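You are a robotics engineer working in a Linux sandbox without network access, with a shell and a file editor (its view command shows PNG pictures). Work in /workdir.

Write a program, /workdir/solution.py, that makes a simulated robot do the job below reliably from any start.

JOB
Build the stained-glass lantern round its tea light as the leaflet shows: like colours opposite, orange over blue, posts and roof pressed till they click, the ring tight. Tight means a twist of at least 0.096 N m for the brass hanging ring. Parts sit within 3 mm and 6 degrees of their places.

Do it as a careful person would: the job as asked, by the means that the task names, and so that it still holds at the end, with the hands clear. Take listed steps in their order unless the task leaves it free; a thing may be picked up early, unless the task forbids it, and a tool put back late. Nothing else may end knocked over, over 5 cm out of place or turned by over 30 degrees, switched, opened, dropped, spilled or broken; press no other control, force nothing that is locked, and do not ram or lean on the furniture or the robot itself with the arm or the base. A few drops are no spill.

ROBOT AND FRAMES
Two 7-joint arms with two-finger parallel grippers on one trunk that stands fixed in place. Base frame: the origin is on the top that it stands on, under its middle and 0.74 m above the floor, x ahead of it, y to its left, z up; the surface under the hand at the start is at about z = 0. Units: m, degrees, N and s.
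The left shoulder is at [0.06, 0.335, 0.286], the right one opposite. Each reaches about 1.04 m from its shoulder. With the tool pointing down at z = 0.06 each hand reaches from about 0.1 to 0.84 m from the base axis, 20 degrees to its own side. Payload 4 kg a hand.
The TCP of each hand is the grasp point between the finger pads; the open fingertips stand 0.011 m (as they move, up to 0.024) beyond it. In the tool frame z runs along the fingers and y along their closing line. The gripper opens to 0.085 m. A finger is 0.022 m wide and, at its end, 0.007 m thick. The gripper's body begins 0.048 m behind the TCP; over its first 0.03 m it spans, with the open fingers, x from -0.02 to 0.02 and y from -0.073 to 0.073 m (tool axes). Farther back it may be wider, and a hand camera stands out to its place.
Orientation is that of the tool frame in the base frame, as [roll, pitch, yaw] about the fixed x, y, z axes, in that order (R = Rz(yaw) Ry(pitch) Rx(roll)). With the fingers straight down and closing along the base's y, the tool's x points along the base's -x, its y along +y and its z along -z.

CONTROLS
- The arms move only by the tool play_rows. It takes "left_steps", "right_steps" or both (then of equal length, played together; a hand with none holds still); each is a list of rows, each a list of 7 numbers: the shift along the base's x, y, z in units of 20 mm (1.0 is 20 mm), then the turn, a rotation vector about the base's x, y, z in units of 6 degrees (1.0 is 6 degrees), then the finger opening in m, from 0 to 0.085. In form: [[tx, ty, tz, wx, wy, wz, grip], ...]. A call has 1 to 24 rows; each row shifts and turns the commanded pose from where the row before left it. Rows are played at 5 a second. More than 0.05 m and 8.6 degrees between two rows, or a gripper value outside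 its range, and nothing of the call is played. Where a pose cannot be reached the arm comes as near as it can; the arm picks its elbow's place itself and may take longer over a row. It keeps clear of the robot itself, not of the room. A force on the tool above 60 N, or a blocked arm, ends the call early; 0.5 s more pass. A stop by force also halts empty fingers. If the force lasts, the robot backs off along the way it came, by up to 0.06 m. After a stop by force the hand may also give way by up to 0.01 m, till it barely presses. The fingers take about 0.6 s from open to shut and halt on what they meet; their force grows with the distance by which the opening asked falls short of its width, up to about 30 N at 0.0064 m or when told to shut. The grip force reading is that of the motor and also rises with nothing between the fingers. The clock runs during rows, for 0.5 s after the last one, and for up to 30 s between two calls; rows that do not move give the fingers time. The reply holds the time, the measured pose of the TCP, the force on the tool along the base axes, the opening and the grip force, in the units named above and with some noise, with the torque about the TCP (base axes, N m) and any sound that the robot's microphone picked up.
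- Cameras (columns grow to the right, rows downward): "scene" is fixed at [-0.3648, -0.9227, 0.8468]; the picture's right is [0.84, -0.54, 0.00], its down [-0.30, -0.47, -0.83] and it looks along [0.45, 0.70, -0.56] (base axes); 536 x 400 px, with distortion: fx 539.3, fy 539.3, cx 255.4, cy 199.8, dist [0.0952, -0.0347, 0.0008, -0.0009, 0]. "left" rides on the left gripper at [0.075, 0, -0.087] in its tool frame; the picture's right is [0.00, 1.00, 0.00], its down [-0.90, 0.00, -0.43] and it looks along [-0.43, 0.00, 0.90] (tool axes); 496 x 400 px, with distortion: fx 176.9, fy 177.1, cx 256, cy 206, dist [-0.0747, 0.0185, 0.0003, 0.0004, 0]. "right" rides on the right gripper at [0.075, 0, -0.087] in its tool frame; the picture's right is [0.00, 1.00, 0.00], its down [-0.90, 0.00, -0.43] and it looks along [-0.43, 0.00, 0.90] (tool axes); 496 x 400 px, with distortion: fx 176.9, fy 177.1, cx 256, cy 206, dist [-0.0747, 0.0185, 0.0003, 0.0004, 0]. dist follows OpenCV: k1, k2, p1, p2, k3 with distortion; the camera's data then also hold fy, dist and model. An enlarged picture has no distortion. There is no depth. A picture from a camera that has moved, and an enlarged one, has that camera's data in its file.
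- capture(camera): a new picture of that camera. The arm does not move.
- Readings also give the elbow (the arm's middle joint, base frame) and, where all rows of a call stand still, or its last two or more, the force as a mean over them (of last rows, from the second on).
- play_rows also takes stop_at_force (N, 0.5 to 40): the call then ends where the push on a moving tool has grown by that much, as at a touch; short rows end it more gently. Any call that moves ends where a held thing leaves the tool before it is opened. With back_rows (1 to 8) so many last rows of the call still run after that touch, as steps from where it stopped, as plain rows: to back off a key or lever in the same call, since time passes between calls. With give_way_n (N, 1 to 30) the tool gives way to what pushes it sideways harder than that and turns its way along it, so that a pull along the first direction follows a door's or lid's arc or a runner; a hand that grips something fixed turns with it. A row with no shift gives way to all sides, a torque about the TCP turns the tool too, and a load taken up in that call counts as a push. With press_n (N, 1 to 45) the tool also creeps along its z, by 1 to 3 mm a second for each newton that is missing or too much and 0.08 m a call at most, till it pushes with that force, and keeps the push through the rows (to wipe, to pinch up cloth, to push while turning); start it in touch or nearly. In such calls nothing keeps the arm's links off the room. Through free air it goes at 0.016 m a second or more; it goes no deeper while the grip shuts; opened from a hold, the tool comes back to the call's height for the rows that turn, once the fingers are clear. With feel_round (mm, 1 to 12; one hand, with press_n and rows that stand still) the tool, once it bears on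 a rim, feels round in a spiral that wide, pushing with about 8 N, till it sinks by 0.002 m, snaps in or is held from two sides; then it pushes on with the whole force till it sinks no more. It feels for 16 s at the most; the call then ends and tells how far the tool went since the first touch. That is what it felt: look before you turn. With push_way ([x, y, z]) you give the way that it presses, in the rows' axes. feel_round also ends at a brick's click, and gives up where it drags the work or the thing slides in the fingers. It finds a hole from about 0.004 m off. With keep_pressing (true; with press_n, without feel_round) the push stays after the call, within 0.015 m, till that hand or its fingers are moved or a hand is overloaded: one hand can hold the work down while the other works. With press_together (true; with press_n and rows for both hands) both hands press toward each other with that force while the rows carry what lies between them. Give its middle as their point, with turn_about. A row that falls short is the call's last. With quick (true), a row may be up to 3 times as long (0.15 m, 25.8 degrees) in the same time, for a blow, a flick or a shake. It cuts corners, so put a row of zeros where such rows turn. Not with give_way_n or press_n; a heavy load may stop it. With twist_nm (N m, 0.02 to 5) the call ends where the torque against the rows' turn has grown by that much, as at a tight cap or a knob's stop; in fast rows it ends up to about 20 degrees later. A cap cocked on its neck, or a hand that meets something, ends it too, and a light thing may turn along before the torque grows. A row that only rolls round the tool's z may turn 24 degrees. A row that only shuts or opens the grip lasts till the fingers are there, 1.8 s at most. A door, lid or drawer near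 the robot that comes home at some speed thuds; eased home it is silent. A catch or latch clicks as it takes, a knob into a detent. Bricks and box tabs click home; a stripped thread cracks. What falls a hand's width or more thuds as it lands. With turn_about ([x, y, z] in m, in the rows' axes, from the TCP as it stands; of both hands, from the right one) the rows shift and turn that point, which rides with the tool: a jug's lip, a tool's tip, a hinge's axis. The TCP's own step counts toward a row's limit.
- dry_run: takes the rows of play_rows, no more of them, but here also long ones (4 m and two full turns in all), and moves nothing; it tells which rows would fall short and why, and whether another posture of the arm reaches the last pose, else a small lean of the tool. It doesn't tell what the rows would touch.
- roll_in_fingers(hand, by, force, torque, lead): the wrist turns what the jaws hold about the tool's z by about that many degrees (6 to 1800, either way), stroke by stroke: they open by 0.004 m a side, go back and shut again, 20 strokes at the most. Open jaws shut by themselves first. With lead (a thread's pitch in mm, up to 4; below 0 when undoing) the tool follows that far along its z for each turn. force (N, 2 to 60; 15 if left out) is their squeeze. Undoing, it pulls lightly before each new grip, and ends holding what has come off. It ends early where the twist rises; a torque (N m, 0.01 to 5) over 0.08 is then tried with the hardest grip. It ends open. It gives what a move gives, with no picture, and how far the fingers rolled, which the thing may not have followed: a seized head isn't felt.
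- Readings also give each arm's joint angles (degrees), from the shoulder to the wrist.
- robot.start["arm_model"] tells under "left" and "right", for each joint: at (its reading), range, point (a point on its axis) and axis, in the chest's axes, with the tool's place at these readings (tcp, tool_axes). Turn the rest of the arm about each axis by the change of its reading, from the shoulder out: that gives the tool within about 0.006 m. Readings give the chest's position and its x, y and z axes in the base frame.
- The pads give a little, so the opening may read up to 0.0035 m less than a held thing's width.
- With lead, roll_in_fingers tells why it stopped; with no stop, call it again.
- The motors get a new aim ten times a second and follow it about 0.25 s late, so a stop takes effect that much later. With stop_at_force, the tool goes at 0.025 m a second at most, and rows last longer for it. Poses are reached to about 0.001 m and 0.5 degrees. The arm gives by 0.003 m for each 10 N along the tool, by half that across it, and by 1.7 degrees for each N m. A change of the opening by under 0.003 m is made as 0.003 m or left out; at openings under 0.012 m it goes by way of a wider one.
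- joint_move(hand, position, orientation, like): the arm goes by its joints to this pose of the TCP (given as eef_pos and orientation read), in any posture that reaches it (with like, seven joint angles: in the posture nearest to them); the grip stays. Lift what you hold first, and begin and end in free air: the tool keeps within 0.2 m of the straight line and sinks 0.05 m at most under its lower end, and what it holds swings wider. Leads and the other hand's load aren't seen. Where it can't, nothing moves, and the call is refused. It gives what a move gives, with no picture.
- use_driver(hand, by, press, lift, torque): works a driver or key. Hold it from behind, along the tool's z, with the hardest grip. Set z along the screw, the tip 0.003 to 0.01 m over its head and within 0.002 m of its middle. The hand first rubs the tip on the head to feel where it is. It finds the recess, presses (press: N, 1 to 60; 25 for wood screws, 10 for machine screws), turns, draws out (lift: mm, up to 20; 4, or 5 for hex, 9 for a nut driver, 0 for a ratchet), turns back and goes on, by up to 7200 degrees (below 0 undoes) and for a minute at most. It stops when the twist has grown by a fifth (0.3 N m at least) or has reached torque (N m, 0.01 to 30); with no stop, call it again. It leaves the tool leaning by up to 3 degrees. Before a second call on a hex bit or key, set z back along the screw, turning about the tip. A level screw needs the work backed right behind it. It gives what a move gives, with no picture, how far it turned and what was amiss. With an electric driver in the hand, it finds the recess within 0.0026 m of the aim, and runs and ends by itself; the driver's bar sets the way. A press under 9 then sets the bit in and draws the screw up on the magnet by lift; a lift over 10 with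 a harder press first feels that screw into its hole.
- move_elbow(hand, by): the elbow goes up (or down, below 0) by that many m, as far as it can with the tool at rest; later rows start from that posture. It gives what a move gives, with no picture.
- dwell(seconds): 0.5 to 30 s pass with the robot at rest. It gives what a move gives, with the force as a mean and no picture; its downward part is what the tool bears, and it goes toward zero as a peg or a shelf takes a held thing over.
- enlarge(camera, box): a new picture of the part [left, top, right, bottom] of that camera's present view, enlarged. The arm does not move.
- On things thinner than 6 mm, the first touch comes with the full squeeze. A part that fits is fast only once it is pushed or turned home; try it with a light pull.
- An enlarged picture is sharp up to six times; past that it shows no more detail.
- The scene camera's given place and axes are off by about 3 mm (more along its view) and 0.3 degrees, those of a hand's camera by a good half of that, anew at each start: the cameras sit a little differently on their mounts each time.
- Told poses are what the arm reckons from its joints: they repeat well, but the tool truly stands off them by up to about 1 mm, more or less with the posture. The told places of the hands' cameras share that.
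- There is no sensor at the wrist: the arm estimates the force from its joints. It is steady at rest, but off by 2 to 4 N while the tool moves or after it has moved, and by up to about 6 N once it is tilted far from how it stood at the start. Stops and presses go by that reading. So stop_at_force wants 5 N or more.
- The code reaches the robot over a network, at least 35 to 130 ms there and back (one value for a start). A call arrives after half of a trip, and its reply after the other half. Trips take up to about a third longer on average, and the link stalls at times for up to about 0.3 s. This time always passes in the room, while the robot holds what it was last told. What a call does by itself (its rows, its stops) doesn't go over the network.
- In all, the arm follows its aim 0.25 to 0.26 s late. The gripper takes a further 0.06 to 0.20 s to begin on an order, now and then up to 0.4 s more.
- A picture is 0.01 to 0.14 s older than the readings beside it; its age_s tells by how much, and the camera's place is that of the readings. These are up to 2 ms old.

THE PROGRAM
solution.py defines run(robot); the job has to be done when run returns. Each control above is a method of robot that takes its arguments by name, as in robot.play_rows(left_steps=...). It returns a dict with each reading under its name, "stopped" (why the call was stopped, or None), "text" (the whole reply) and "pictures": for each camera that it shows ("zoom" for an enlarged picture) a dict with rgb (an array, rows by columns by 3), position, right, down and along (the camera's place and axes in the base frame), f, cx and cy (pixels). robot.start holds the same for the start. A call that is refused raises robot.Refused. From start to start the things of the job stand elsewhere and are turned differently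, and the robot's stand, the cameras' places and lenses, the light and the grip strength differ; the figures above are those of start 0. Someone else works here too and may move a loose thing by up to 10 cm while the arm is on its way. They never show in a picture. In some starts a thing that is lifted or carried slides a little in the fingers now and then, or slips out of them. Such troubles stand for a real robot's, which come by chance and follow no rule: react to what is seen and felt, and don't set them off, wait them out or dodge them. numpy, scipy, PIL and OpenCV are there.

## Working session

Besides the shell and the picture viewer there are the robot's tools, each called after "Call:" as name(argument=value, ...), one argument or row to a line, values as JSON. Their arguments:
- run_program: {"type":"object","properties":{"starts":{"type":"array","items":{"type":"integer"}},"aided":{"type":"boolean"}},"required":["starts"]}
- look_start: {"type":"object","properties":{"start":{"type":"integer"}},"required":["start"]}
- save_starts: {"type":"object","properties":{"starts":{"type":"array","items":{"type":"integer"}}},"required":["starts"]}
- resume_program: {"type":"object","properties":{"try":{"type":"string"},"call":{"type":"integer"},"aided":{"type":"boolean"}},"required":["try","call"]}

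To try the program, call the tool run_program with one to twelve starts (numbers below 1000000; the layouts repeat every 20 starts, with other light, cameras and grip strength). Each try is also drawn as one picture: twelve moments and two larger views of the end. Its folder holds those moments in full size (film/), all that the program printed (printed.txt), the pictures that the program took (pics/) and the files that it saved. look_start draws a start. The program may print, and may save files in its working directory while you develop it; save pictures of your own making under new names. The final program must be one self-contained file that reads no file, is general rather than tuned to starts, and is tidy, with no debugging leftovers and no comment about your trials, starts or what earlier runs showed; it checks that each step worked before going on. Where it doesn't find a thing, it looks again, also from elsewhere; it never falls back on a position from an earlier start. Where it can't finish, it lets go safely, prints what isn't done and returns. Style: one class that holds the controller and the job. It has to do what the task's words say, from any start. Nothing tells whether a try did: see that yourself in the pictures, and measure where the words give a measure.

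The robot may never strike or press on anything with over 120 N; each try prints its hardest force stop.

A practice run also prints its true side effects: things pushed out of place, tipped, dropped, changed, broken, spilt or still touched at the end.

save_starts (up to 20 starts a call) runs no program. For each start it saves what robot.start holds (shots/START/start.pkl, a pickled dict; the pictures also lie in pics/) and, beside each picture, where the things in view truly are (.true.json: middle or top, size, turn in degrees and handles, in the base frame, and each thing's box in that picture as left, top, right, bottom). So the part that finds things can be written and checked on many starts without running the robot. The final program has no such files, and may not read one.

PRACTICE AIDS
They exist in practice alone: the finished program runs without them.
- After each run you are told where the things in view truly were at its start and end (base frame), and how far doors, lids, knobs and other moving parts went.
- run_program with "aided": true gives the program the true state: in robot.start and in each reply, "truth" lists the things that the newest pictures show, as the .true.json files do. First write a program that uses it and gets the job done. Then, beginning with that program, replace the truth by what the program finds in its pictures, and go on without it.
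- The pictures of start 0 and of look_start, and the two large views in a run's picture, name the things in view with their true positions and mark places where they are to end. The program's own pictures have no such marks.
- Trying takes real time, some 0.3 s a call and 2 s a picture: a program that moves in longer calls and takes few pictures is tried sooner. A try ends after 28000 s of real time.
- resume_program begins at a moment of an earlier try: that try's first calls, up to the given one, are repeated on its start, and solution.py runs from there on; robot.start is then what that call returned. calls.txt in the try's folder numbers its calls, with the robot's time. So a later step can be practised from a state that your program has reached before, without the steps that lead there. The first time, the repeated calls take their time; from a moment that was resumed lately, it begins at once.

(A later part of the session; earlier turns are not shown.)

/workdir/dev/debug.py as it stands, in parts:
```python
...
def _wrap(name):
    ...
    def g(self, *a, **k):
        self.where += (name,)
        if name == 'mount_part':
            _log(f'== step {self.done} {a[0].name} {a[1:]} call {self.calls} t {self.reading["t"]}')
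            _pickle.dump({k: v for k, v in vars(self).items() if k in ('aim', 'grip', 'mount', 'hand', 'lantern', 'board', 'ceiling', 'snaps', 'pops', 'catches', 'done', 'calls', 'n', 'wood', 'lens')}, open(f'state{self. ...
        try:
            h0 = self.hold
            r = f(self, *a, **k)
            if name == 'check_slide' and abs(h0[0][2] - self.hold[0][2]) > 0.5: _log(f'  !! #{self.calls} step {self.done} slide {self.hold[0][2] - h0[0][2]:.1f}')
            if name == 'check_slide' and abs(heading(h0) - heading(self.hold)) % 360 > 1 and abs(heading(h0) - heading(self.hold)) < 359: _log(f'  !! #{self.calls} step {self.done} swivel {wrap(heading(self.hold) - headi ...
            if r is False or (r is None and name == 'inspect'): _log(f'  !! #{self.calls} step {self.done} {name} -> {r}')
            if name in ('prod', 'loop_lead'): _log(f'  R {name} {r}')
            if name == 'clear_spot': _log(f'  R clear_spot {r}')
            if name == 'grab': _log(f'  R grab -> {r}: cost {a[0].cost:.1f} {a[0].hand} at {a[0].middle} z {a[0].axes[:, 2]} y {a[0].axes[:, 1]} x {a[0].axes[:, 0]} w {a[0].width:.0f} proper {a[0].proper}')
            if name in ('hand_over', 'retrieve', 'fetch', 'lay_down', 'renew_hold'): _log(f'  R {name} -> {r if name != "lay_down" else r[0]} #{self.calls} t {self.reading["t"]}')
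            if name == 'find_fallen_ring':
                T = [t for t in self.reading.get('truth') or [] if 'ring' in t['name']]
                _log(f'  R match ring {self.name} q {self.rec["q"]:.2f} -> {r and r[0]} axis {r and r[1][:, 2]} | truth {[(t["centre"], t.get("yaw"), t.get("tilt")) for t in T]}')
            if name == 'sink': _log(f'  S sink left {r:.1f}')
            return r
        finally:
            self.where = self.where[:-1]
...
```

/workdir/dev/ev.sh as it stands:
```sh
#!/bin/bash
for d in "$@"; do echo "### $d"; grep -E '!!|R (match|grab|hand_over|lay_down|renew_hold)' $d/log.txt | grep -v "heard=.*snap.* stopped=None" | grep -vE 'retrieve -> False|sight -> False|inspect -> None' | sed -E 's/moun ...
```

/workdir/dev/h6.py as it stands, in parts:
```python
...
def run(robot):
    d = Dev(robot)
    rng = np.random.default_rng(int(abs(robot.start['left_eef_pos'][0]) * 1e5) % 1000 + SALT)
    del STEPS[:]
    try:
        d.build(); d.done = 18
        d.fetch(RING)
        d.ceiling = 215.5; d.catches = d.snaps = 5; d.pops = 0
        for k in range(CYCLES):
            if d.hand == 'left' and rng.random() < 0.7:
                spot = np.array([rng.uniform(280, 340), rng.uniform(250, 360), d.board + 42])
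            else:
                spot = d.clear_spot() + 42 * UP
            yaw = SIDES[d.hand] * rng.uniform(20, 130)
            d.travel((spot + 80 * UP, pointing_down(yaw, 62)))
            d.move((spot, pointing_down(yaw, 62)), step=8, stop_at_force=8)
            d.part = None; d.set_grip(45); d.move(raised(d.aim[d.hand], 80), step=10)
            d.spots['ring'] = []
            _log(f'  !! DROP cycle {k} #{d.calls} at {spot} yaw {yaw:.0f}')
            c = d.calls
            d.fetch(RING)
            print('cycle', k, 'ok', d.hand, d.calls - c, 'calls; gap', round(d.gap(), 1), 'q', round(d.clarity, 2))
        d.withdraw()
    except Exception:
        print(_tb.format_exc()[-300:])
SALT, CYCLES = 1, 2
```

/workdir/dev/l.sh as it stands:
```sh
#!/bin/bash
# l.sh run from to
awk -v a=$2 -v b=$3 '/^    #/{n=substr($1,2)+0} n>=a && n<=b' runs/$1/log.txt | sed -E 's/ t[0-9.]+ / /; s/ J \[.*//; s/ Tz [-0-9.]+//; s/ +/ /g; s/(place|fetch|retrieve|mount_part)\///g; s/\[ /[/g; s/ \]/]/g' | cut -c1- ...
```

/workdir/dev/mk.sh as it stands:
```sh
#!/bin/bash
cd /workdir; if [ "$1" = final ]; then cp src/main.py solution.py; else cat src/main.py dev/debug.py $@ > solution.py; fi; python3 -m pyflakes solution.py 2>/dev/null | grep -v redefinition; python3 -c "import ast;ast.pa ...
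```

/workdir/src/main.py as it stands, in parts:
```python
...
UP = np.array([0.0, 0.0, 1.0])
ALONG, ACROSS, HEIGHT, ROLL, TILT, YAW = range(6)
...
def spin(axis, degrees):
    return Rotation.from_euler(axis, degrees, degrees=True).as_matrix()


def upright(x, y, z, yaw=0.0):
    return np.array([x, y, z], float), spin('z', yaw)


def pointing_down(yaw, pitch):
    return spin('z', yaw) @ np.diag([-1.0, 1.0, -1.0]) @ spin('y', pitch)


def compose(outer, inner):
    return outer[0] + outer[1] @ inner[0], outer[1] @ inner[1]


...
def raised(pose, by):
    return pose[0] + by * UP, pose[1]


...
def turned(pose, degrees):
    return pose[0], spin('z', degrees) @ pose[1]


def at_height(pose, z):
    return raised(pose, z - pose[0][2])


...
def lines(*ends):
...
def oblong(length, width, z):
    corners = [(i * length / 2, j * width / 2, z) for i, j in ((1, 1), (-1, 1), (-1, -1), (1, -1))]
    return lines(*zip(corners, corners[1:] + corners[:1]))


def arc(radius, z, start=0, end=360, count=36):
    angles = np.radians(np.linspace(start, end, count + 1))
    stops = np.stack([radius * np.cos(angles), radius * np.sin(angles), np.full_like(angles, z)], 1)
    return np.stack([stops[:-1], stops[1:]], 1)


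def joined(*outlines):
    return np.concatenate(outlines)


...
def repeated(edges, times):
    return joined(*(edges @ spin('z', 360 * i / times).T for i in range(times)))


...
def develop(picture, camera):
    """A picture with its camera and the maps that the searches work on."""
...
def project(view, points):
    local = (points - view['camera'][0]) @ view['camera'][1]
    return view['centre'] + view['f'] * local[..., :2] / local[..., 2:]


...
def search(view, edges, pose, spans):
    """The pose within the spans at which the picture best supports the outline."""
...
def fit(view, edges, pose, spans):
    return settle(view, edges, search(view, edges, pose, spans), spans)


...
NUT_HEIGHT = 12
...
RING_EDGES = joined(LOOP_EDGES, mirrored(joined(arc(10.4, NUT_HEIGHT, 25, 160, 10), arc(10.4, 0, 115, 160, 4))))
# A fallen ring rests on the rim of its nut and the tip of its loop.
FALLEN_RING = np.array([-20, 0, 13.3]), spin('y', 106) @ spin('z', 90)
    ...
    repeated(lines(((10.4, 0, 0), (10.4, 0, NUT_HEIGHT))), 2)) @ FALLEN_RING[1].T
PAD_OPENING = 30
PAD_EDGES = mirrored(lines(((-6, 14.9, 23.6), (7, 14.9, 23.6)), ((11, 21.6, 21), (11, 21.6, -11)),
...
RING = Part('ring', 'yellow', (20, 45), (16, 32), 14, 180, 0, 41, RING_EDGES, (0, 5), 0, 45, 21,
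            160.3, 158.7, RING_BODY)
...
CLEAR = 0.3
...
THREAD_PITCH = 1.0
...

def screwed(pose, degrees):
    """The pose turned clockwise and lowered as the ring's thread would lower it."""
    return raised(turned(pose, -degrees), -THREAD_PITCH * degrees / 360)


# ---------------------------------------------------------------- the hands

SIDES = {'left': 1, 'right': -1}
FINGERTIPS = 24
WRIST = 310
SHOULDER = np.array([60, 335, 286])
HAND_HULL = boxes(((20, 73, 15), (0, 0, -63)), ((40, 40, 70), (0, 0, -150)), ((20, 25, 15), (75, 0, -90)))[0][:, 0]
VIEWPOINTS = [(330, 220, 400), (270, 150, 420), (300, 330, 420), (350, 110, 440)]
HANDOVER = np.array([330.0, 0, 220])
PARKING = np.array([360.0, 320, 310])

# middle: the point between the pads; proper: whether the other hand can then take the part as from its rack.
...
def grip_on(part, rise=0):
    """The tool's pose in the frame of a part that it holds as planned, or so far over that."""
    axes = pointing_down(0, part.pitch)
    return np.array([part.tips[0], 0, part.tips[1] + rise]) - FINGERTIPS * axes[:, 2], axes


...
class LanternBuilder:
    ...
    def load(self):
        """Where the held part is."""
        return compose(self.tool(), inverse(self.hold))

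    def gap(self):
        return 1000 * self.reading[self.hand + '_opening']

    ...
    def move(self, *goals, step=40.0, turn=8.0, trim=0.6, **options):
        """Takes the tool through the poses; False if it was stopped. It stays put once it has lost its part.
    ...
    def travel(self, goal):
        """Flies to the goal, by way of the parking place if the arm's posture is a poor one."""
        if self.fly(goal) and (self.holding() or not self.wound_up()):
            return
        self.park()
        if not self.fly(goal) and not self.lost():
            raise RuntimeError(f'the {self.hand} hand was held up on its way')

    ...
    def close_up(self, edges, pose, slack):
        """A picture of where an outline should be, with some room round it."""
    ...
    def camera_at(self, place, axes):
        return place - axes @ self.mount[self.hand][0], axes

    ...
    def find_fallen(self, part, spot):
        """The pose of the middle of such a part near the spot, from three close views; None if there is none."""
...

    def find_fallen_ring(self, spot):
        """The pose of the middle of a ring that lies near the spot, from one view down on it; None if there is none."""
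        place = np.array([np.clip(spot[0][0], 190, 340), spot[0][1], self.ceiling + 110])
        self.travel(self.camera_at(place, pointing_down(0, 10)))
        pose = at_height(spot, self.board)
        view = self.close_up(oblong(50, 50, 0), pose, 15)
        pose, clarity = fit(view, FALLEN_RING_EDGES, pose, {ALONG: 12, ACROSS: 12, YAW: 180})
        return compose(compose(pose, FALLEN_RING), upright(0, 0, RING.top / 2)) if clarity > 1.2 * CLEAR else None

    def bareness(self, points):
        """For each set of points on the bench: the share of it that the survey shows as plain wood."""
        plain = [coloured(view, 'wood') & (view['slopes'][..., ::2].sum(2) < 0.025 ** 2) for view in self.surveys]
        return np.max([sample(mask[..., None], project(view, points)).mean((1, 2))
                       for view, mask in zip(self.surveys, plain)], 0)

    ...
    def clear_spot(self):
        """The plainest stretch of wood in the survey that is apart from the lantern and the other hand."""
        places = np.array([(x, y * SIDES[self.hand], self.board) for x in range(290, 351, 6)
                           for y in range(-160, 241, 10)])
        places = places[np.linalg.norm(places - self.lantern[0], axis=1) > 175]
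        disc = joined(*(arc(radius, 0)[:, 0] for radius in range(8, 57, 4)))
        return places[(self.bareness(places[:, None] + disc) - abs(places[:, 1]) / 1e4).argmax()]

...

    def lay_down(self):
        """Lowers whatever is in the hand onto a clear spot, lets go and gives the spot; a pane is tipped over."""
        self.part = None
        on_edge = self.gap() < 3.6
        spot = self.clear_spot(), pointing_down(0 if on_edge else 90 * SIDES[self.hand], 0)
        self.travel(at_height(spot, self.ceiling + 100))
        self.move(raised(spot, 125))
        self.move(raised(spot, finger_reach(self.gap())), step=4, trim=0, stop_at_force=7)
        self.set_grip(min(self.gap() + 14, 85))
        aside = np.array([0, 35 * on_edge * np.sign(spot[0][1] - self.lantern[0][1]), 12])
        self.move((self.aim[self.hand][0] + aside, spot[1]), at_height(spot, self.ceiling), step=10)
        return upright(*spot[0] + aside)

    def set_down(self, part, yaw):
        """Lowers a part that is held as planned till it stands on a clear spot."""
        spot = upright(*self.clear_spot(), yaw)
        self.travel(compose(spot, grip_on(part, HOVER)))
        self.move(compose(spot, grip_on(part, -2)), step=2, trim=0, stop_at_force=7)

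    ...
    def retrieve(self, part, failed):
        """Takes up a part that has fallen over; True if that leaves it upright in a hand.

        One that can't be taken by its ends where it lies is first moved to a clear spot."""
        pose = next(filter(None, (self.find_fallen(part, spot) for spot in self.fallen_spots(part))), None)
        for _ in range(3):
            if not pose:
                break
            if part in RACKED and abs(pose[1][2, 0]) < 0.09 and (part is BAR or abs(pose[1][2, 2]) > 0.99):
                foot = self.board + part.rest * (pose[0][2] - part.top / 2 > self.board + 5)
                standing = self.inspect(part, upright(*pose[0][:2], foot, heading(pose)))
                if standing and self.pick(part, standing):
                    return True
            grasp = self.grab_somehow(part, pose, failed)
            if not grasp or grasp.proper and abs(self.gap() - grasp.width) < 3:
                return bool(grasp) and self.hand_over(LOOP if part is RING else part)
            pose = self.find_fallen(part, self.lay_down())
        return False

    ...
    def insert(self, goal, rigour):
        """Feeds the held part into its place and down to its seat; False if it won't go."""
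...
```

```bash
cd /workdir; W=210 dev/ev.sh runs/042_start70{0,2,3,5} | cut -c1-210 | head -120
```

```text
### runs/042_start700
 !! #45 t78.5 step 18 clicks=5 stopped=stopped in row 7 (left hand): the force on the tool passed its limit at 60 N (the readings are from after the stop)
 !! DROP cycle 0 #47 at [282.12 305.36 56.8 ] yaw 96
 R match ring p018_18_find_fallen_ring q 0.17 -> None axis None | truth []
 R match ring p019_18_find_fallen_ring q 0.12 -> None axis None | truth []
 R match ring p020_18_find_fallen_ring q 0.15 -> None axis None | truth []
 R match ring p025_18_find_fallen_ring q 0.48 -> [343.67 107.36 22.45] axis [ 0.32 0.91 -0.28] | truth []
 R grab -> True: cost 0.5 right at [337.76 90.59 27.55] z [ 0. -0. -1.] w 21 proper False
 R lay_down -> [308. 130. 26.8] #107 t 228.8
 R match ring p026_18_find_fallen_ring q 0.16 -> None axis None | truth []
 R match ring p031_18_find_fallen_ring q 0.52 -> [308.99 149.14 22.45] axis [-0.02 0.96 -0.28] | truth []
 R grab -> True: cost 0.5 left at [309.29 131.36 27.55] z [ 0. 0. -1.] w 21 proper False
 R lay_down -> [350. 80. 26.8] #137 t 302.4
 R match ring p032_18_find_fallen_ring q 0.17 -> None axis None | truth []
 R match ring p038_18_find_fallen_ring q 0.15 -> None axis None | truth []
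 R match ring p039_18_find_fallen_ring q 0.12 -> None axis None | truth []
 R match ring p040_18_find_fallen_ring q 0.01 -> None axis None | truth []
 R match ring p045_18_find_fallen_ring q 0.50 -> [350.81 97.58 22.45] axis [ 0.04 0.96 -0.28] | truth []
 R grab -> True: cost 0.5 right at [350.05 79.81 27.55] z [ 0. -0. -1.] w 21 proper False
 R lay_down -> [302. 120. 26.8] #188 t 422.2
 R match ring p046_18_find_fallen_ring q 0.13 -> None axis None | truth []
 R match ring p052_18_find_fallen_ring q 0.45 -> [302.95 138.63 22.45] axis [ 0. 0.96 -0.28] | truth []
 R grab -> True: cost 0.5 left at [302.94 120.84 27.55] z [ 0. -0. -1.] w 21 proper False
 R lay_down -> [338. 90. 26.8] #220 t 500.8
 R match ring p053_18_find_fallen_ring q 0.16 -> None axis None | truth []
 R match ring p056_18_find_fallen_ring q 0.49 -> [339.29 107.96 22.45] axis [ 0.02 0.96 -0.28] | truth []
 R grab -> True: cost 0.5 right at [338.91 90.18 27.55] z [ 0. -0. -1.] w 21 proper False
 R lay_down -> [314. 140. 26.8] #245 t 563.5
 R match ring p057_18_find_fallen_ring q 0.15 -> None axis None | truth []
 R match ring p063_18_find_fallen_ring q 0.02 -> None axis None | truth []
 R match ring p064_18_find_fallen_ring q 0.12 -> None axis None | truth []
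 R match ring p065_18_find_fallen_ring q 0.16 -> None axis None | truth []
### runs/042_start702
 !! #44 t76.2 step 18 clicks=5 stopped=stopped in row 8 (left hand): the force on the tool passed its limit at 60 N (the readings are from after the stop)
 !! DROP cycle 0 #46 at [312.89 311.54 56.9 ] yaw 121
 R match ring p018_18_find_fallen_ring q 0.16 -> None axis None | truth []
 R match ring p019_18_find_fallen_ring q 0.36 -> None axis None | truth []
 R match ring p020_18_find_fallen_ring q 0.14 -> None axis None | truth []
 R match ring p025_18_find_fallen_ring q 0.13 -> None axis None | truth []
 R match ring p026_18_find_fallen_ring q 0.36 -> None axis None | truth []
 R match ring p027_18_find_fallen_ring q 0.01 -> None axis None | truth []
 R match ring p032_18_find_fallen_ring q 0.36 -> None axis None | truth []
 R match ring p033_18_find_fallen_ring q 0.14 -> None axis None | truth []
 R match ring p039_18_find_fallen_ring q 0.02 -> None axis None | truth []
 R match ring p040_18_find_fallen_ring q 0.35 -> None axis None | truth []
 R match ring p041_18_find_fallen_ring q 0.18 -> None axis None | truth []
 R match ring p046_18_find_fallen_ring q 0.14 -> None axis None | truth []
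 R match ring p047_18_find_fallen_ring q 0.35 -> None axis None | truth []
 R match ring p048_18_find_fallen_ring q 0.12 -> None axis None | truth []
 R match ring p054_18_find_fallen_ring q 0.36 -> None axis None | truth []
 R match ring p055_18_find_fallen_ring q 0.13 -> None axis None | truth []
 R match ring p056_18_find_fallen_ring q 0.02 -> None axis None | truth []
 R match ring p062_18_find_fallen_ring q 0.35 -> None axis None | truth []
 R match ring p063_18_find_fallen_ring q 0.17 -> None axis None | truth []
 R match ring p064_18_find_fallen_ring q 0.07 -> None axis None | truth []
 R match ring p070_18_find_fallen_ring q 0.01 -> None axis None | truth []
 R match ring p071_18_find_fallen_ring q 0.34 -> None axis None | truth []
 R match ring p072_18_find_fallen_ring q 0.13 -> None axis None | truth []
### runs/042_start703
 !! DROP cycle 0 #47 at [282.12 305.36 56.6 ] yaw 96
 R match ring p018_18_find_fallen_ring q 0.15 -> None axis None | truth []
 R match ring p019_18_find_fallen_ring q 0.30 -> None axis None | truth []
 R match ring p020_18_find_fallen_ring q 0.17 -> None axis None | truth []
 R match ring p025_18_find_fallen_ring q 0.06 -> None axis None | truth []
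 R match ring p026_18_find_fallen_ring q 0.31 -> None axis None | truth []
 R match ring p027_18_find_fallen_ring q 0.16 -> None axis None | truth []
 R match ring p032_18_find_fallen_ring q 0.18 -> None axis None | truth []
 R match ring p033_18_find_fallen_ring q 0.15 -> None axis None | truth []
 R match ring p034_18_find_fallen_ring q 0.33 -> None axis None | truth []
 R match ring p040_18_find_fallen_ring q 0.15 -> None axis None | truth []
 R match ring p041_18_find_fallen_ring q 0.01 -> None axis None | truth []
 R match ring p042_18_find_fallen_ring q 0.13 -> None axis None | truth []
 R match ring p046_18_find_fallen_ring q 0.16 -> None axis None | truth []
 R match ring p047_18_find_fallen_ring q 0.33 -> None axis None | truth []
 R match ring p048_18_find_fallen_ring q 0.13 -> None axis None | truth []
 R match ring p052_18_find_fallen_ring q 0.01 -> None axis None | truth []
 R match ring p053_18_find_fallen_ring q 0.29 -> None axis None | truth []
 R match ring p054_18_find_fallen_ring q 0.17 -> None axis None | truth []
 R match ring p058_18_find_fallen_ring q 0.15 -> None axis None | truth []
 R match ring p059_18_find_fallen_ring q 0.15 -> None axis None | truth []
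 R match ring p060_18_find_fallen_ring q 0.33 -> None axis None | truth []
 R match ring p064_18_find_fallen_ring q 0.13 -> None axis None | truth []
 R match ring p065_18_find_fallen_ring q 0.02 -> None axis None | truth []
 R match ring p066_18_find_fallen_ring q 0.34 -> None axis None | truth []
### runs/042_start705
 !! DROP cycle 0 #48 at [326. 110. 56.6] yaw 51
 R match ring p018_18_find_fallen_ring q 0.49 -> [311.26 123.55 22.25] axis [ 0.64 0.72 -0.28] | truth []
 R grab -> True: cost -0.6 left at [299.45 110.26 27.35] z [-0.18 -0.21 -0.96] w 21 proper True
 !! #88 step 18 hand_over -> False
 R hand_over -> False #88 t 170.6
 !! #108 t205.7 step 18 set_grip heard=thud clicks=5 stopped=None
 !! DROP cycle 1 #109 at [312.68 347.44 56.6 ] yaw 115
 R match ring p031_18_find_fallen_ring q 0.31 -> None axis None | truth []
 R match ring p032_18_find_fallen_ring q 0.16 -> None axis None | truth []
 R match ring p033_18_find_fallen_ring q 0.16 -> None axis None | truth []
 R match ring p038_18_find_fallen_ring q 0.33 -> None axis None | truth []
 R match ring p039_18_find_fallen_ring q 0.18 -> None axis None | truth []
 R match ring p040_18_find_fallen_ring q 0.13 -> None axis None | truth []
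 R match ring p045_18_find_fallen_ring q 0.13 -> None axis None | truth []
 R match ring p046_18_find_fallen_ring q 0.31 -> None axis None | truth []
 R match ring p047_18_find_fallen_ring q 0.15 -> None axis None | truth []
 R match ring p053_18_find_fallen_ring q 0.11 -> None axis None | truth []
 R match ring p054_18_find_fallen_ring q 0.29 -> None axis None | truth []
 R match ring p055_18_find_fallen_ring q 0.04 -> None axis None | truth []
 R match ring p060_18_find_fallen_ring q 0.32 -> None axis None | truth []
 R match ring p061_18_find_fallen_ring q 0.18 -> None axis None | truth []
 R match ring p062_18_find_fallen_ring q 0.11 -> None axis None | truth []
 R match ring p067_18_find_fallen_ring q 0.02 -> None axis None | truth []
 R match ring p068_18_find_fallen_ring q 0.28 -> None axis None | truth []
 R match ring p069_18_find_fallen_ring q 0.16 -> None axis None | truth []
 R match ring p074_18_find_fallen_ring q 0.12 -> None axis None | truth []
 R match ring p075_18_find_fallen_ring q 0.33 -> None axis None | truth []
 R match ring p076_18_find_fallen_ring q 0.12 -> None axis None | truth []
 R match ring p082_18_find_fallen_ring q 0.01 -> None axis None | truth []
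 R match ring p083_18_find_fallen_ring q 0.11 -> None axis None | truth []
 R match ring p084_18_find_fallen_ring q 0.31 -> None axis None | truth []
```

```bash
cd /workdir; cat dev/sheet.py; cat > /tmp/s1.py <<'EOF'
import sys, pickle, cv2, numpy as np
sys.path.insert(0,'/workdir/src')
import main as M
ims=[]
for n in sys.argv[2:]:
    import glob
    f=glob.glob(f'/workdir/runs/{n}*.pkl')[0][:-4]
    r=pickle.load(open(f+'.pkl','rb')); im=cv2.imread(f+'.png')
    v=M.develop({**r['pic'],'rgb':im[:,:,::-1]}, r['camera'])
    if 'found' in r:
        for a,b in M.project(v, r['found'][0]+r['edges']@r['found'][1].T):
            cv2.line(im, tuple((a*16).astype(int)), tuple(((a+b)*8).astype(int)), (255,0,0),1,cv2.LINE_AA,4)
    im=cv2.resize(im,(480,387))
    cv2.putText(im,f"{n[9:]} q{r.get('q',0):.2f}",(4,16),0,0.5,(0,0,255),1)
    ims.append(im)
while len(ims)%3: ims.append(np.zeros_like(ims[0]))
cv2.imwrite(sys.argv[1], np.vstack([np.hstack(ims[i:i+3]) for i in range(0,len(ims),3)]))
EOF
python3 /tmp/s1.py /tmp/a1.png 042_start700/p025 042_start700/p026 042_start700/p031 042_start702/p019 042_start703/p019 042_start705/p031 042_start705/p018 042_start705/p019 042_start705/p020; ls runs/042_start705 | sed -n 1,70p | grep png | tr '\n' ' '; W=170 dev/l.sh 042_start700 42 47;  W=170 dev/l.sh 042_start705 60 90; W=210 dev/ev.sh runs/042_start70{1,4} | cut -c1-150 | head -12
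```

```text
import sys, cv2, numpy as np, os
def sheet(paths, out, cols=3, scale=1.0, flip=False):
    ims=[]
    for p in paths:
        i=cv2.imread(p)
        if i is None: i=np.zeros((400,496,3),np.uint8)
        if flip: i=i[::-1,::-1].copy()
        if scale!=1: i=cv2.resize(i,None,fx=scale,fy=scale,interpolation=cv2.INTER_CUBIC if scale>1 else cv2.INTER_AREA)
        cv2.putText(i,os.path.basename(p)[:-4],(3,14),cv2.FONT_HERSHEY_SIMPLEX,0.5,(255,255,255),1)
        ims.append(i)
    W=max(i.shape[1] for i in ims);H=max(i.shape[0] for i in ims)
    R=(len(ims)+cols-1)//cols
    s=np.zeros((H*R,W*cols,3),np.uint8)
    for k,i in enumerate(ims):
        s[(k//cols)*H:(k//cols)*H+i.shape[0],(k%cols)*W:(k%cols)*W+i.shape[1]]=i
    cv2.imwrite(out,s)
if __name__=='__main__':
    d=sys.argv[1]; out=sys.argv[2]; cols=int(sys.argv[3]); sc=float(sys.argv[4])
    sheet([os.path.join(d,n if n.endswith('.png') else n+'.png') for n in sys.argv[5:]], out, cols, sc)
film.png p001_00_survey.png p002_00_calibrate.png p003_00_survey.png p004_00_calibrate.png p005_00_inspect.png p006_00_inspect.png p007_00_inspect.png p008_00_inspect.png p009_00_inspect.png p010_00_inspect.png p011_18_inspect.png p012_18_inspect.png p013_18_check_hold.png p014_18_survey.png p015_18_survey.png p016_18_inspect.png p017_18_inspect.png p018_18_find_fallen_ring.png p019_18_inspect.png p020_18_inspect.png p021_18_check_hold.png p022_18_survey.png p023_18_survey.png p024_18_inspect.png p025_18_inspect.png p026_18_check_hold.png p027_18_survey.png p028_18_survey.png p029_18_inspect.png p030_18_inspect.png p031_18_find_fallen_ring.png p032_18_find_fallen_ring.png p033_18_find_fallen_ring.png  #43 pick/take_up l n6 tcp [320.3 279.3 70.6] foot [320.2 279.5 41.5] rot [0.08 0.08 90.1] F[-1.3, 0.5, 1.2] op 20.8
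 R fetch -> None #43 t 71.5
 #44 l n19 tcp [281.8 304.9 137.3] foot [284.5 279.49 123.37] rot [-51.3 46.13 85.85] F[0.0, 0.4, 0.8] op 20.8
 #45 l n11 tcp [283. 306.4 99.1] foot [285.56 281.46 84.33] rot [-49.74 44.63 86.01] F[-0.5, 0.6, 2.7] op 20.8
 !! #45 step 18 heard=None clicks=5 stopped=stopped in row 7 (left hand): the force on the tool passed its limit at 60 N (the readings are from after the stop); the comma
 #46 l n1 tcp [283. 306.2 99.4] F[-0.2, -1.1, 0.2] op 45.0
 #47 l n8 tcp [282.9 305.9 179.6] F[-0.7, 0.0, 2.0] op 45.0
 !! DROP cycle 0 #47 at [282.12 305.36 56.8] yaw 96
 #60 find_fallen/find_fallen_ring/travel l n12 tcp [371.2 126.8 228.3] F[-1.7, -0.4, 0.1] op 84.7
 M p018_18_find_fallen_ring q=0.49 at [311.46 123.77 14.6] yaw 48.4 change [0.46 -2.84 0. 0. 0. 48.4]
 R match ring p018_18_find_fallen_ring q 0.49 -> [311.26 123.55 22.25] axis [0.64 0.72 -0.28] | truth []
 #62 grab_somehow/grab l n24 tcp [355.7 140. 240.1] F[-1.0, -2.7, 0.2] op 34.0
 #63 grab_somehow/grab l n11 tcp [337.9 154. 231.1] F[-1.9, 0.4, 2.4] op 34.0
 #64 grab_somehow/grab l n24 tcp [316.1 130. 118.4] F[-1.4, -1.2, 0.1] op 34.0
 #65 grab_somehow/grab l n12 tcp [305.4 117.8 62.7] F[-0.6, -1.1, 0.1] op 34.0
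 #66 grab_somehow/grab l n9 tcp [302.2 114.4 45.2] F[-0.8, -0.5, -0.9] op 34.0
 #67 grab_somehow/grab/set_grip l n1 tcp [302.1 114.4 45.3] F[-0.5, -0.5, -0.8] op 20.3
 #68 grab_somehow/grab l n7 tcp [307.1 119.8 69.] F[-1.9, -1.6, -0.4] op 20.3
 #69 grab_somehow/grab/set_grip l n1 tcp [307.1 119.7 68.8] F[-2.0, -1.6, -0.3] op 20.3
 #70 grab_somehow/grab l n13 tcp [338.5 154.8 298.] F[0.1, -1.6, -0.4] op 20.3
 R grab -> True: cost -0.6 left at [299.45 110.26 27.35] z [-0.18 -0.21 -0.96] y [0.75 -0.66 0.] x [0.64 0.72 -0.28] w 21 proper True
 #71 hand_over/travel l n22 tcp [330.7 11.9 235.8] F[-0.3, -3.0, 1.4] op 20.3
 #72 hand_over/inspect/travel r n10 tcp [330. -64.5 283.4] F[-1.3, 3.3, 1.3] op 22.0
 M p019_18_inspect q=0.45 at [330.84 2.55 222.55] yaw -7.9 change [0.84 3.61 0. -0. -0. -11.14]
 #74 hand_over/inspect r n4 tcp [331.3 -54.1 279.7] F[-2.6, 3.3, 1.5] op 22.0
 M p020_18_inspect q=0.62 at [331.45 1.97 221.97] yaw -8.6 change [0.76 -0.69 0. 0. 0. -0.95]
 #76 hand_over/close_on r n1 tcp [331.7 -54.4 277.8] F[-2.2, 5.2, 1.6] op 22.0
 #77 hand_over/close_on r n7 tcp [331.1 -31.8 255.8] F[-2.0, 4.8, 1.4] op 22.0
 #78 hand_over/close_on r n1 tcp [331.4 -30.6 253.9] F[-1.4, 4.4, 1.7] op 22.0
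 #79 hand_over/close_on/set_grip r n1 tcp [331.4 -30.6 254.] F[-1.8, 4.6, 2.0] op 4.4
 #80 hand_over/set_grip l n1 tcp [330.8 11.9 235.9] F[-0.2, -3.0, 1.9] op 34.0
 #81 hand_over l n5 tcp [331.6 62. 286.1] F[0.6, -2.8, -0.5] op 34.0
 #82 hand_over/use/park l n18 tcp [360.2 319.8 310.2] F[-0.7, -3.7, 0.9] op 34.0
 M p021_18_check_hold q=0.57 at [331.8 1.48 221.48] yaw -8.5 change [0.49 0.03 0. 0. 0. 0.]
 #84 hand_over/take_up r n6 tcp [331.1 -30.1 280.8] foot [331.5 1.98 248.48] rot [44.69 4.73 -11.37] F[-2.5, 2.8, 1.8] op 4.4
 R clear_spot [350. 80. 14.6]
 #85 hand_over/set_down/travel r n13 tcp [349.7 79.8 81.4] foot [349.79 79.99 35.86] rot [0.2 0.42 0.2] F[-1.4, 1.0, 2.9] op 4.4
 #86 hand_over/set_down r n12 tcp [350.3 80.3 57.5] foot [350.39 80.41 11.96] rot [0.1 0.42 0.2] F[-1.0, 0.7, 0.9] op 4.4
 #87 hand_over/let_go/set_grip r n1 tcp [350.4 80.3 57.8] F[-1.1, 0.4, 0.7] op 22.0
 #88 hand_over/let_go r n4 tcp [350.3 80.3 89.9] F[-1.7, 1.1, 0.5] op 22.0
 !! #88 step 18 hand_over -> False
 R hand_over -> False #88 t 170.6
 !! #88 step 18 retrieve -> False
 R retrieve -> False #88 t 170.6
 #89 survey/travel r n16 tcp [299.8 -149.1 308.1] F[-1.0, 1.6, 0.6] op 30.0
### runs/042_start701
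 !! #56 t99.9 step 18 clicks=5 stopped=stopped in row 10 (left hand): the force on the tool passed its limit at 60 N (the readings are from after the 
 !! DROP cycle 0 #58 at [292.22 279.73 56.9 ] yaw 112
 R match ring p022_18_find_fallen_ring q 0.16 -> None axis None | truth []
 R match ring p023_18_find_fallen_ring q 0.32 -> None axis None | truth []
 R match ring p024_18_find_fallen_ring q 0.15 -> None axis None | truth []
 R match ring p029_18_find_fallen_ring q 0.01 -> None axis None | truth []
 R match ring p030_18_find_fallen_ring q 0.35 -> None axis None | truth []
 R match ring p031_18_find_fallen_ring q 0.15 -> None axis None | truth []
 R match ring p036_18_find_fallen_ring q 0.32 -> None axis None | truth []
 R match ring p037_18_find_fallen_ring q 0.15 -> None axis None | truth []
 R match ring p038_18_find_fallen_ring q 0.15 -> None axis None | truth []
```

View /tmp/a1.png

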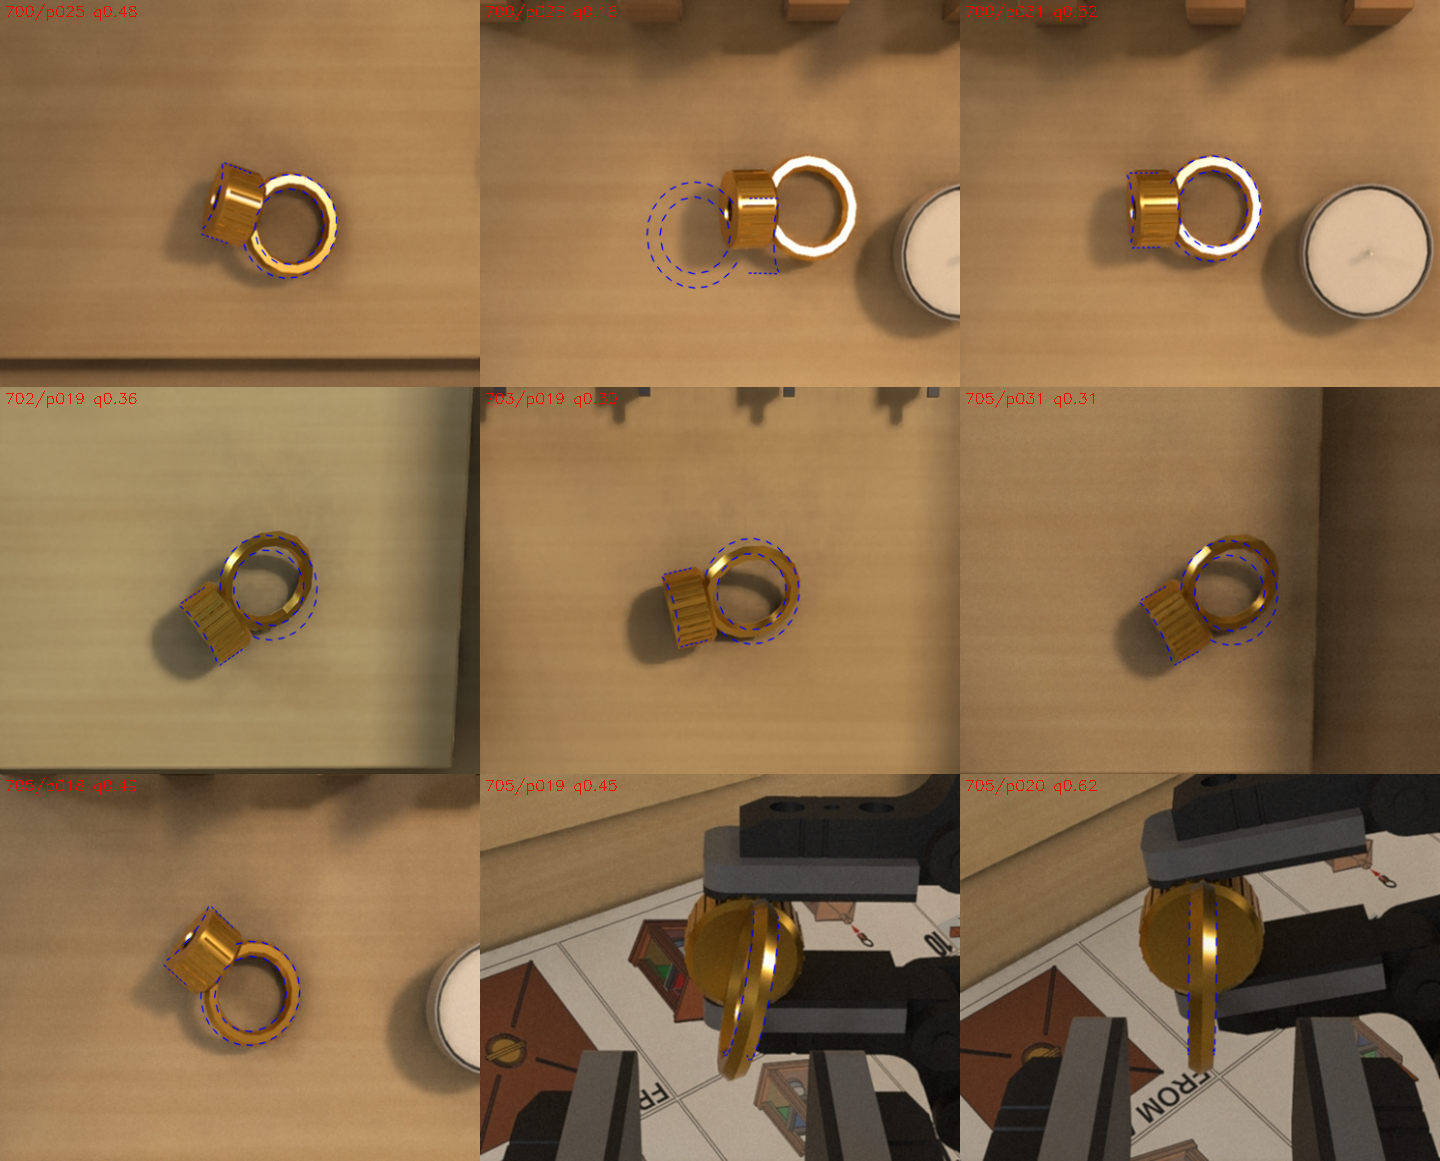

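```bash
cd /workdir; python3 - <<'EOF'
p='/workdir/src/main.py'
s=open(p).read()
a=s.index("# A fallen ring rests on the rim"); b=s.index("PAD_OPENING = 30")
s=s[:a]+s[b:]
s=s.replace('''def screwed(pose, degrees):
    """The pose turned clockwise and lowered as the ring's thread would lower it."""
    return raised(turned(pose, -degrees), -THREAD_PITCH * degrees / 360)
''','''def screwed(pose, degrees):
    """The pose turned clockwise and lowered as the ring's thread would lower it."""
    return raised(turned(pose, -degrees), -THREAD_PITCH * degrees / 360)


def fallen_ring(dip, roll):
    """The outline and the middle of a ring that lies along x, with its loop dipping and rolled by so much."""
    foot = np.array([-NUT_HEIGHT, 0, 10.4 + 0.18 * dip]), spin('y', 90 + dip) @ spin('z', 90)
    loop = joined(arc(15, 0, -60, 240, 20), arc(10.9, 0, count=16)) @ spin('xz', (90, roll)).T + (0, 0, 26.5)
    nut = joined(arc(10.4, 0, 20, 160, 6), repeated(lines(((10.4, 0, 0), (10.4, 0, NUT_HEIGHT))), 2))
    return foot[0] + joined(loop, nut) @ foot[1].T, compose(foot, upright(0, 0, RING.top / 2))


# A fallen ring rests on its nut and on the tip or either side of its loop.
FALLEN_RINGS = fallen_ring(16, 0), fallen_ring(0, 38), fallen_ring(0, -38)
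''')
a=s.index("    def find_fallen_ring"); b=s.index("    def bareness")
s=s[:a]+'''    def find_fallen_ring(self, spot):
        """The pose of the middle of a ring that lies near the spot, from one view; None if there is none."""
        place = np.array([np.clip(spot[0][0], 190, 340), spot[0][1], self.ceiling + 110])
        self.travel(self.camera_at(place, pointing_down(0, 10)))
        spot = at_height(spot, self.board)
        view = self.close_up(oblong(50, 50, 0), spot, 15)
        fits = [(*fit(view, edges, spot, {ALONG: 16, ACROSS: 16, YAW: 180}), middle) for edges, middle in FALLEN_RINGS]
        pose, clarity, middle = max(fits, key=lambda found: found[1])
        return compose(pose, middle) if clarity > CLEAR else None

'''+s[b:]
s=s.replace('''    def lay_down(self):
        """Lowers whatever is in the hand onto a clear spot, lets go and gives the spot; a pane is tipped over."""
        self.part = None
        on_edge = self.gap() < 3.6
        spot = self.clear_spot(), pointing_down(0 if on_edge else 90 * SIDES[self.hand], 0)
''','''    def lay_down(self, across=True):
        """Lowers whatever is in the hand onto a clear spot, lets go and gives the spot; a pane is tipped over."""
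        self.part = None
        on_edge = self.gap() < 3.6
        spot = self.clear_spot(), pointing_down(90 * SIDES[self.hand] * (across and not on_edge), 0)
''')
s=s.replace("pose = self.find_fallen(part, self.lay_down())","pose = self.find_fallen(part, self.lay_down(across=part is not RING))")
s=s.replace("grip_on(part, -2)), step=2","grip_on(part, -6)), step=2")
open(p,'w').write(s)
EOF
cat > /tmp/t2.py <<'EOF'
import sys, pickle, cv2, numpy as np, glob, time
sys.path.insert(0,'/workdir/src')
import main as M
from multiprocessing import Pool
names='700/p025 700/p026 700/p031 700/p032 700/p046 701/p023 701/p030 702/p019 702/p040 703/p019 703/p034 705/p031 705/p068 705/p018 700/p018 700/p019 700/p020 703/p020'.split()
def one(n):
    f=glob.glob(f'/workdir/runs/042_start{n}*.pkl')[0][:-4]
    r=pickle.load(open(f+'.pkl','rb')); im=cv2.imread(f+'.png')
    v=M.develop({**r['pic'],'rgb':im[:,:,::-1]}, r['camera'])
    t=time.time()
    fits=[(*M.fit(v,e,r['guess'],{0:16,1:16,5:180}),e) for e,_ in M.FALLEN_RINGS]
    t=time.time()-t
    k=int(np.argmax([x[1] for x in fits])); P,q,e=fits[k]
    sg=(0,1,-1)[k]
    alt=[(d,ro,round(M.fit(v,M.fallen_ring(d,sg*ro)[0],P,{0:3,1:3,5:10})[1],2)) for d,ro in (((0,30),(0,34),(0,42),(4,36)) if k else ((12,0),(14,0),(18,0)))]
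    print(n,[round(x[1],2) for x in fits],f'{t:.1f}s',(P[0]-r['guess'][0]).round(),[(a,b,float(c)) for a,b,c in alt],flush=True)
    for a,b in M.project(v, P[0]+e@P[1].T):
        cv2.line(im, tuple((a*16).astype(int)), tuple(((a+b)*8).astype(int)), (255,0,0),1,cv2.LINE_AA,4)
    c=M.project(v,P[0]).astype(int); im=cv2.copyMakeBorder(im,120,120,120,120,0)[c[1]:c[1]+240,c[0]:c[0]+240].copy()
    cv2.putText(im,f"{n} q{q:.2f}",(4,16),0,0.5,(0,0,255),1)
    return im
with Pool(3) as p: ims=p.map(one,names)
cv2.imwrite('/tmp/a2.png', np.vstack([np.hstack(ims[i:i+6]) for i in range(0,len(ims),6)]))
EOF
OMP_NUM_THREADS=1 python3 /tmp/t2.py | sed 's/np.float64//g'
```

```text
700/p031 [(0.53), (0.35), (0.35)] 28.6s [  1. -11.   0.] [(12, 0, 0.47), (14, 0, 0.47), (18, 0, 0.53)]
700/p025 [(0.5), (0.42), (0.42)] 28.8s [1. 0. 0.] [(12, 0, 0.48), (14, 0, 0.47), (18, 0, 0.53)]
700/p046 [(0.48), (0.32), (0.36)] 31.5s [ 1. 11.  0.] [(12, 0, 0.37), (14, 0, 0.4), (18, 0, 0.49)]
700/p032 [(0.5), (0.34), (0.37)] 30.7s [ 1. 10.  0.] [(12, 0, 0.46), (14, 0, 0.48), (18, 0, 0.5)]
700/p026 [(0.47), (0.35), (0.38)] 33.8s [ 1. 11.  0.] [(12, 0, 0.47), (14, 0, 0.42), (18, 0, 0.54)]
701/p023 [(0.32), (0.41), (0.43)] 36.0s [ 3. -7.  0.] [(0, 30, 0.43), (0, 34, 0.48), (0, 42, 0.4), (4, 36, 0.49)]
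701/p030 [(0.35), (0.4), (0.43)] 32.8s [ 4. -5.  0.] [(0, 30, 0.45), (0, 34, 0.5), (0, 42, 0.38), (4, 36, 0.47)]
702/p040 [(0.37), (0.42), (0.35)] 37.8s [ 6. -3.  0.] [(0, 30, 0.44), (0, 34, 0.47), (0, 42, 0.36), (4, 36, 0.47)]
703/p034 [(0.34), (0.44), (0.38)] 40.7s [ 3. -9.  0.] [(0, 30, 0.44), (0, 34, 0.48), (0, 42, 0.36), (4, 36, 0.47)]
702/p019 [(0.36), (0.44), (0.4)] 36.3s [ 6. -5.  0.] [(0, 30, 0.43), (0, 34, 0.5), (0, 42, 0.39), (4, 36, 0.46)]
703/p019 [(0.3), (0.41), (0.38)] 39.2s [ 4. -6.  0.] [(0, 30, 0.44), (0, 34, 0.5), (0, 42, 0.35), (4, 36, 0.47)]
705/p031 [(0.32), (0.44), (0.42)] 37.5s [ 5. -5.  0.] [(0, 30, 0.45), (0, 34, 0.48), (0, 42, 0.34), (4, 36, 0.41)]
705/p068 [(0.27), (0.42), (0.38)] 32.1s [ 5. -4.  0.] [(0, 30, 0.45), (0, 34, 0.51), (0, 42, 0.36), (4, 36, 0.44)]
700/p020 [(0.16), (0.17), (0.15)] 29.8s [9. 2. 0.] [(0, 30, 0.16), (0, 34, 0.17), (0, 42, 0.16), (4, 36, 0.15)]
700/p018 [(0.17), (0.16), (0.17)] 36.3s [-1. -8.  0.] [(0, 30, 0.14), (0, 34, 0.15), (0, 42, 0.16), (4, 36, 0.17)]
705/p018 [(0.5), (0.4), (0.4)] 35.6s [-5. -9.  0.] [(12, 0, 0.44), (14, 0, 0.45), (18, 0, 0.49)]
703/p020 [(0.15), (0.17), (0.16)] 23.9s [-8. -0.  0.] [(0, 30, 0.17), (0, 34, 0.16), (0, 42, 0.17), (4, 36, 0.17)]
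700/p019 [(0.13), (0.1), (0.08)] 30.6s [-17.  -5.   0.] [(12, 0, 0.13), (14, 0, 0.14), (18, 0, 0.13)]
```

View /tmp/a2.png

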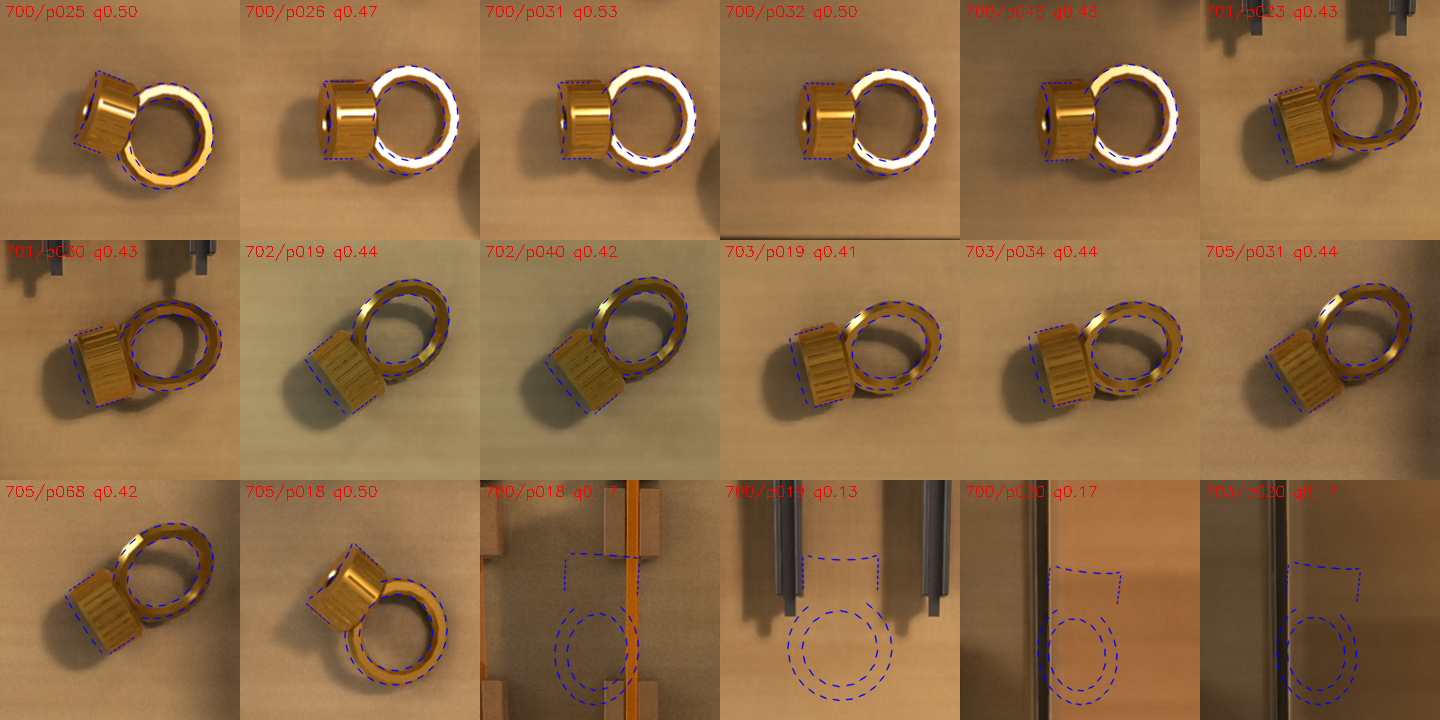

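```bash
cd /workdir; python3 - <<'EOF'
p='/workdir/src/main.py'
s=open(p).read()
s=s.replace("fallen_ring(16, 0), fallen_ring(0, 38), fallen_ring(0, -38)","fallen_ring(18, 0), fallen_ring(0, 34), fallen_ring(0, -34)")
s=s.replace("""        fits = [(*fit(view, edges, spot, {ALONG: 16, ACROSS: 16, YAW: 180}), middle) for edges, middle in FALLEN_RINGS]
""","""        rough = search(view, FALLEN_RINGS[0][0], spot, {ALONG: 16, ACROSS: 16, YAW: 180})
        fits = [(*fit(view, edges, rough, {ALONG: 4, ACROSS: 4, YAW: 20}), middle) for edges, middle in FALLEN_RINGS]
""")
open(p,'w').write(s)
p='/workdir/dev/h6.py'
s=open(p).read()
a=s.index("            if d.hand == 'left' and"); b=s.index("            d.part = None")
s=s[:a]+"""            if d.hand == 'left' and rng.random() < 0.7:
                spot = np.array([rng.uniform(300, 335), rng.uniform(260, 340), d.board + rng.uniform(75, 110)])
            else:
                spot = d.clear_spot() + rng.uniform(75, 110) * UP
            yaw = SIDES[d.hand] * rng.uniform(-40, 70)
            d.travel((spot + 60 * UP, pointing_down(yaw, 52)))
            d.move((spot, pointing_down(yaw, 52)), step=4, stop_at_force=8)
"""+s[b:]
s=s.replace("rng = np.random.default_rng(int(abs(robot.start['left_eef_pos'][0]) * 1e5) % 1000 + SALT)","rng = np.random.default_rng(int(robot.start['pictures']['scene']['rgb'].sum()) % 100000 + SALT)")
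s=s.replace("_tb.format_exc()[-300:]","_tb.format_exc()[-70:]")
open(p,'w').write(s)
p='/workdir/dev/debug.py'
s=open(p).read()
s=s.replace("""q {self.rec["q"]:.2f} -> {r and r[0]} axis {r and r[1][:, 2]} | truth {[(t["centre"], t.get("yaw"), t.get("tilt")) for t in T]}')""","""q {[round(float(f[4]), 2) for f in self.rec["fits"]]} -> {r and r[0]} axis {r and r[1][:, 2]}')""")
open(p,'w').write(s)
EOF
python3 - <<'EOF'
s=open('/tmp/t2.py').read()
s=s.replace("fits=[(*M.fit(v,e,r['guess'],{0:16,1:16,5:180}),e) for e,_ in M.FALLEN_RINGS]","g=M.search(v,M.FALLEN_RINGS[0][0],r['guess'],{0:16,1:16,5:180}); fits=[(*M.fit(v,e,g,{0:4,1:4,5:20}),e) for e,_ in M.FALLEN_RINGS]")
s=s.replace("alt=[(d","alt=[] and [(d")
open('/tmp/t2.py','w').write(s)
EOF
OMP_NUM_THREADS=1 python3 /tmp/t2.py | sed 's/np.float64//g'; dev/mk.sh dev/h6.py
```

```text
700/p025 [(0.52), (0.45), (0.43)] 11.1s [1. 1. 0.] []
700/p031 [(0.53), (0.38), (0.39)] 11.2s [  1. -11.   0.] []
700/p046 [(0.5), (0.38), (0.38)] 11.8s [ 1. 11.  0.] []
701/p023 [(0.35), (0.43), (0.48)] 10.4s [ 3. -7.  0.] []
700/p032 [(0.51), (0.37), (0.36)] 12.4s [ 0. 11.  0.] []
700/p026 [(0.55), (0.42), (0.39)] 13.7s [ 1. 12.  0.] []
701/p030 [(0.38), (0.43), (0.49)] 10.6s [ 3. -5.  0.] []
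702/p040 [(0.35), (0.47), (0.45)] 12.4s [ 6. -3.  0.] []
703/p034 [(0.31), (0.47), (0.47)] 13.5s [ 2. -9.  0.] []
702/p019 [(0.36), (0.5), (0.49)] 10.9s [ 6. -5.  0.] []
703/p019 [(0.29), (0.49), (0.46)] 13.4s [ 4. -6.  0.] []
705/p031 [(0.32), (0.48), (0.49)] 13.0s [ 5. -5.  0.] []
705/p068 [(0.27), (0.5), (0.49)] 12.6s [ 5. -4.  0.] []
700/p020 [(0.15), (0.16), (0.15)] 10.0s [-4.  2.  0.] []
700/p018 [(0.17), (0.17), (0.13)] 12.8s [  0. -11.   0.] []
705/p018 [(0.52), (0.42), (0.42)] 11.9s [-5. -8.  0.] []
703/p020 [(0.17), (0.16), (0.15)] 8.2s [-7.  0.  0.] []
700/p019 [(0.13), (0.14), (0.13)] 9.9s [-17.  -5.   0.] []
```

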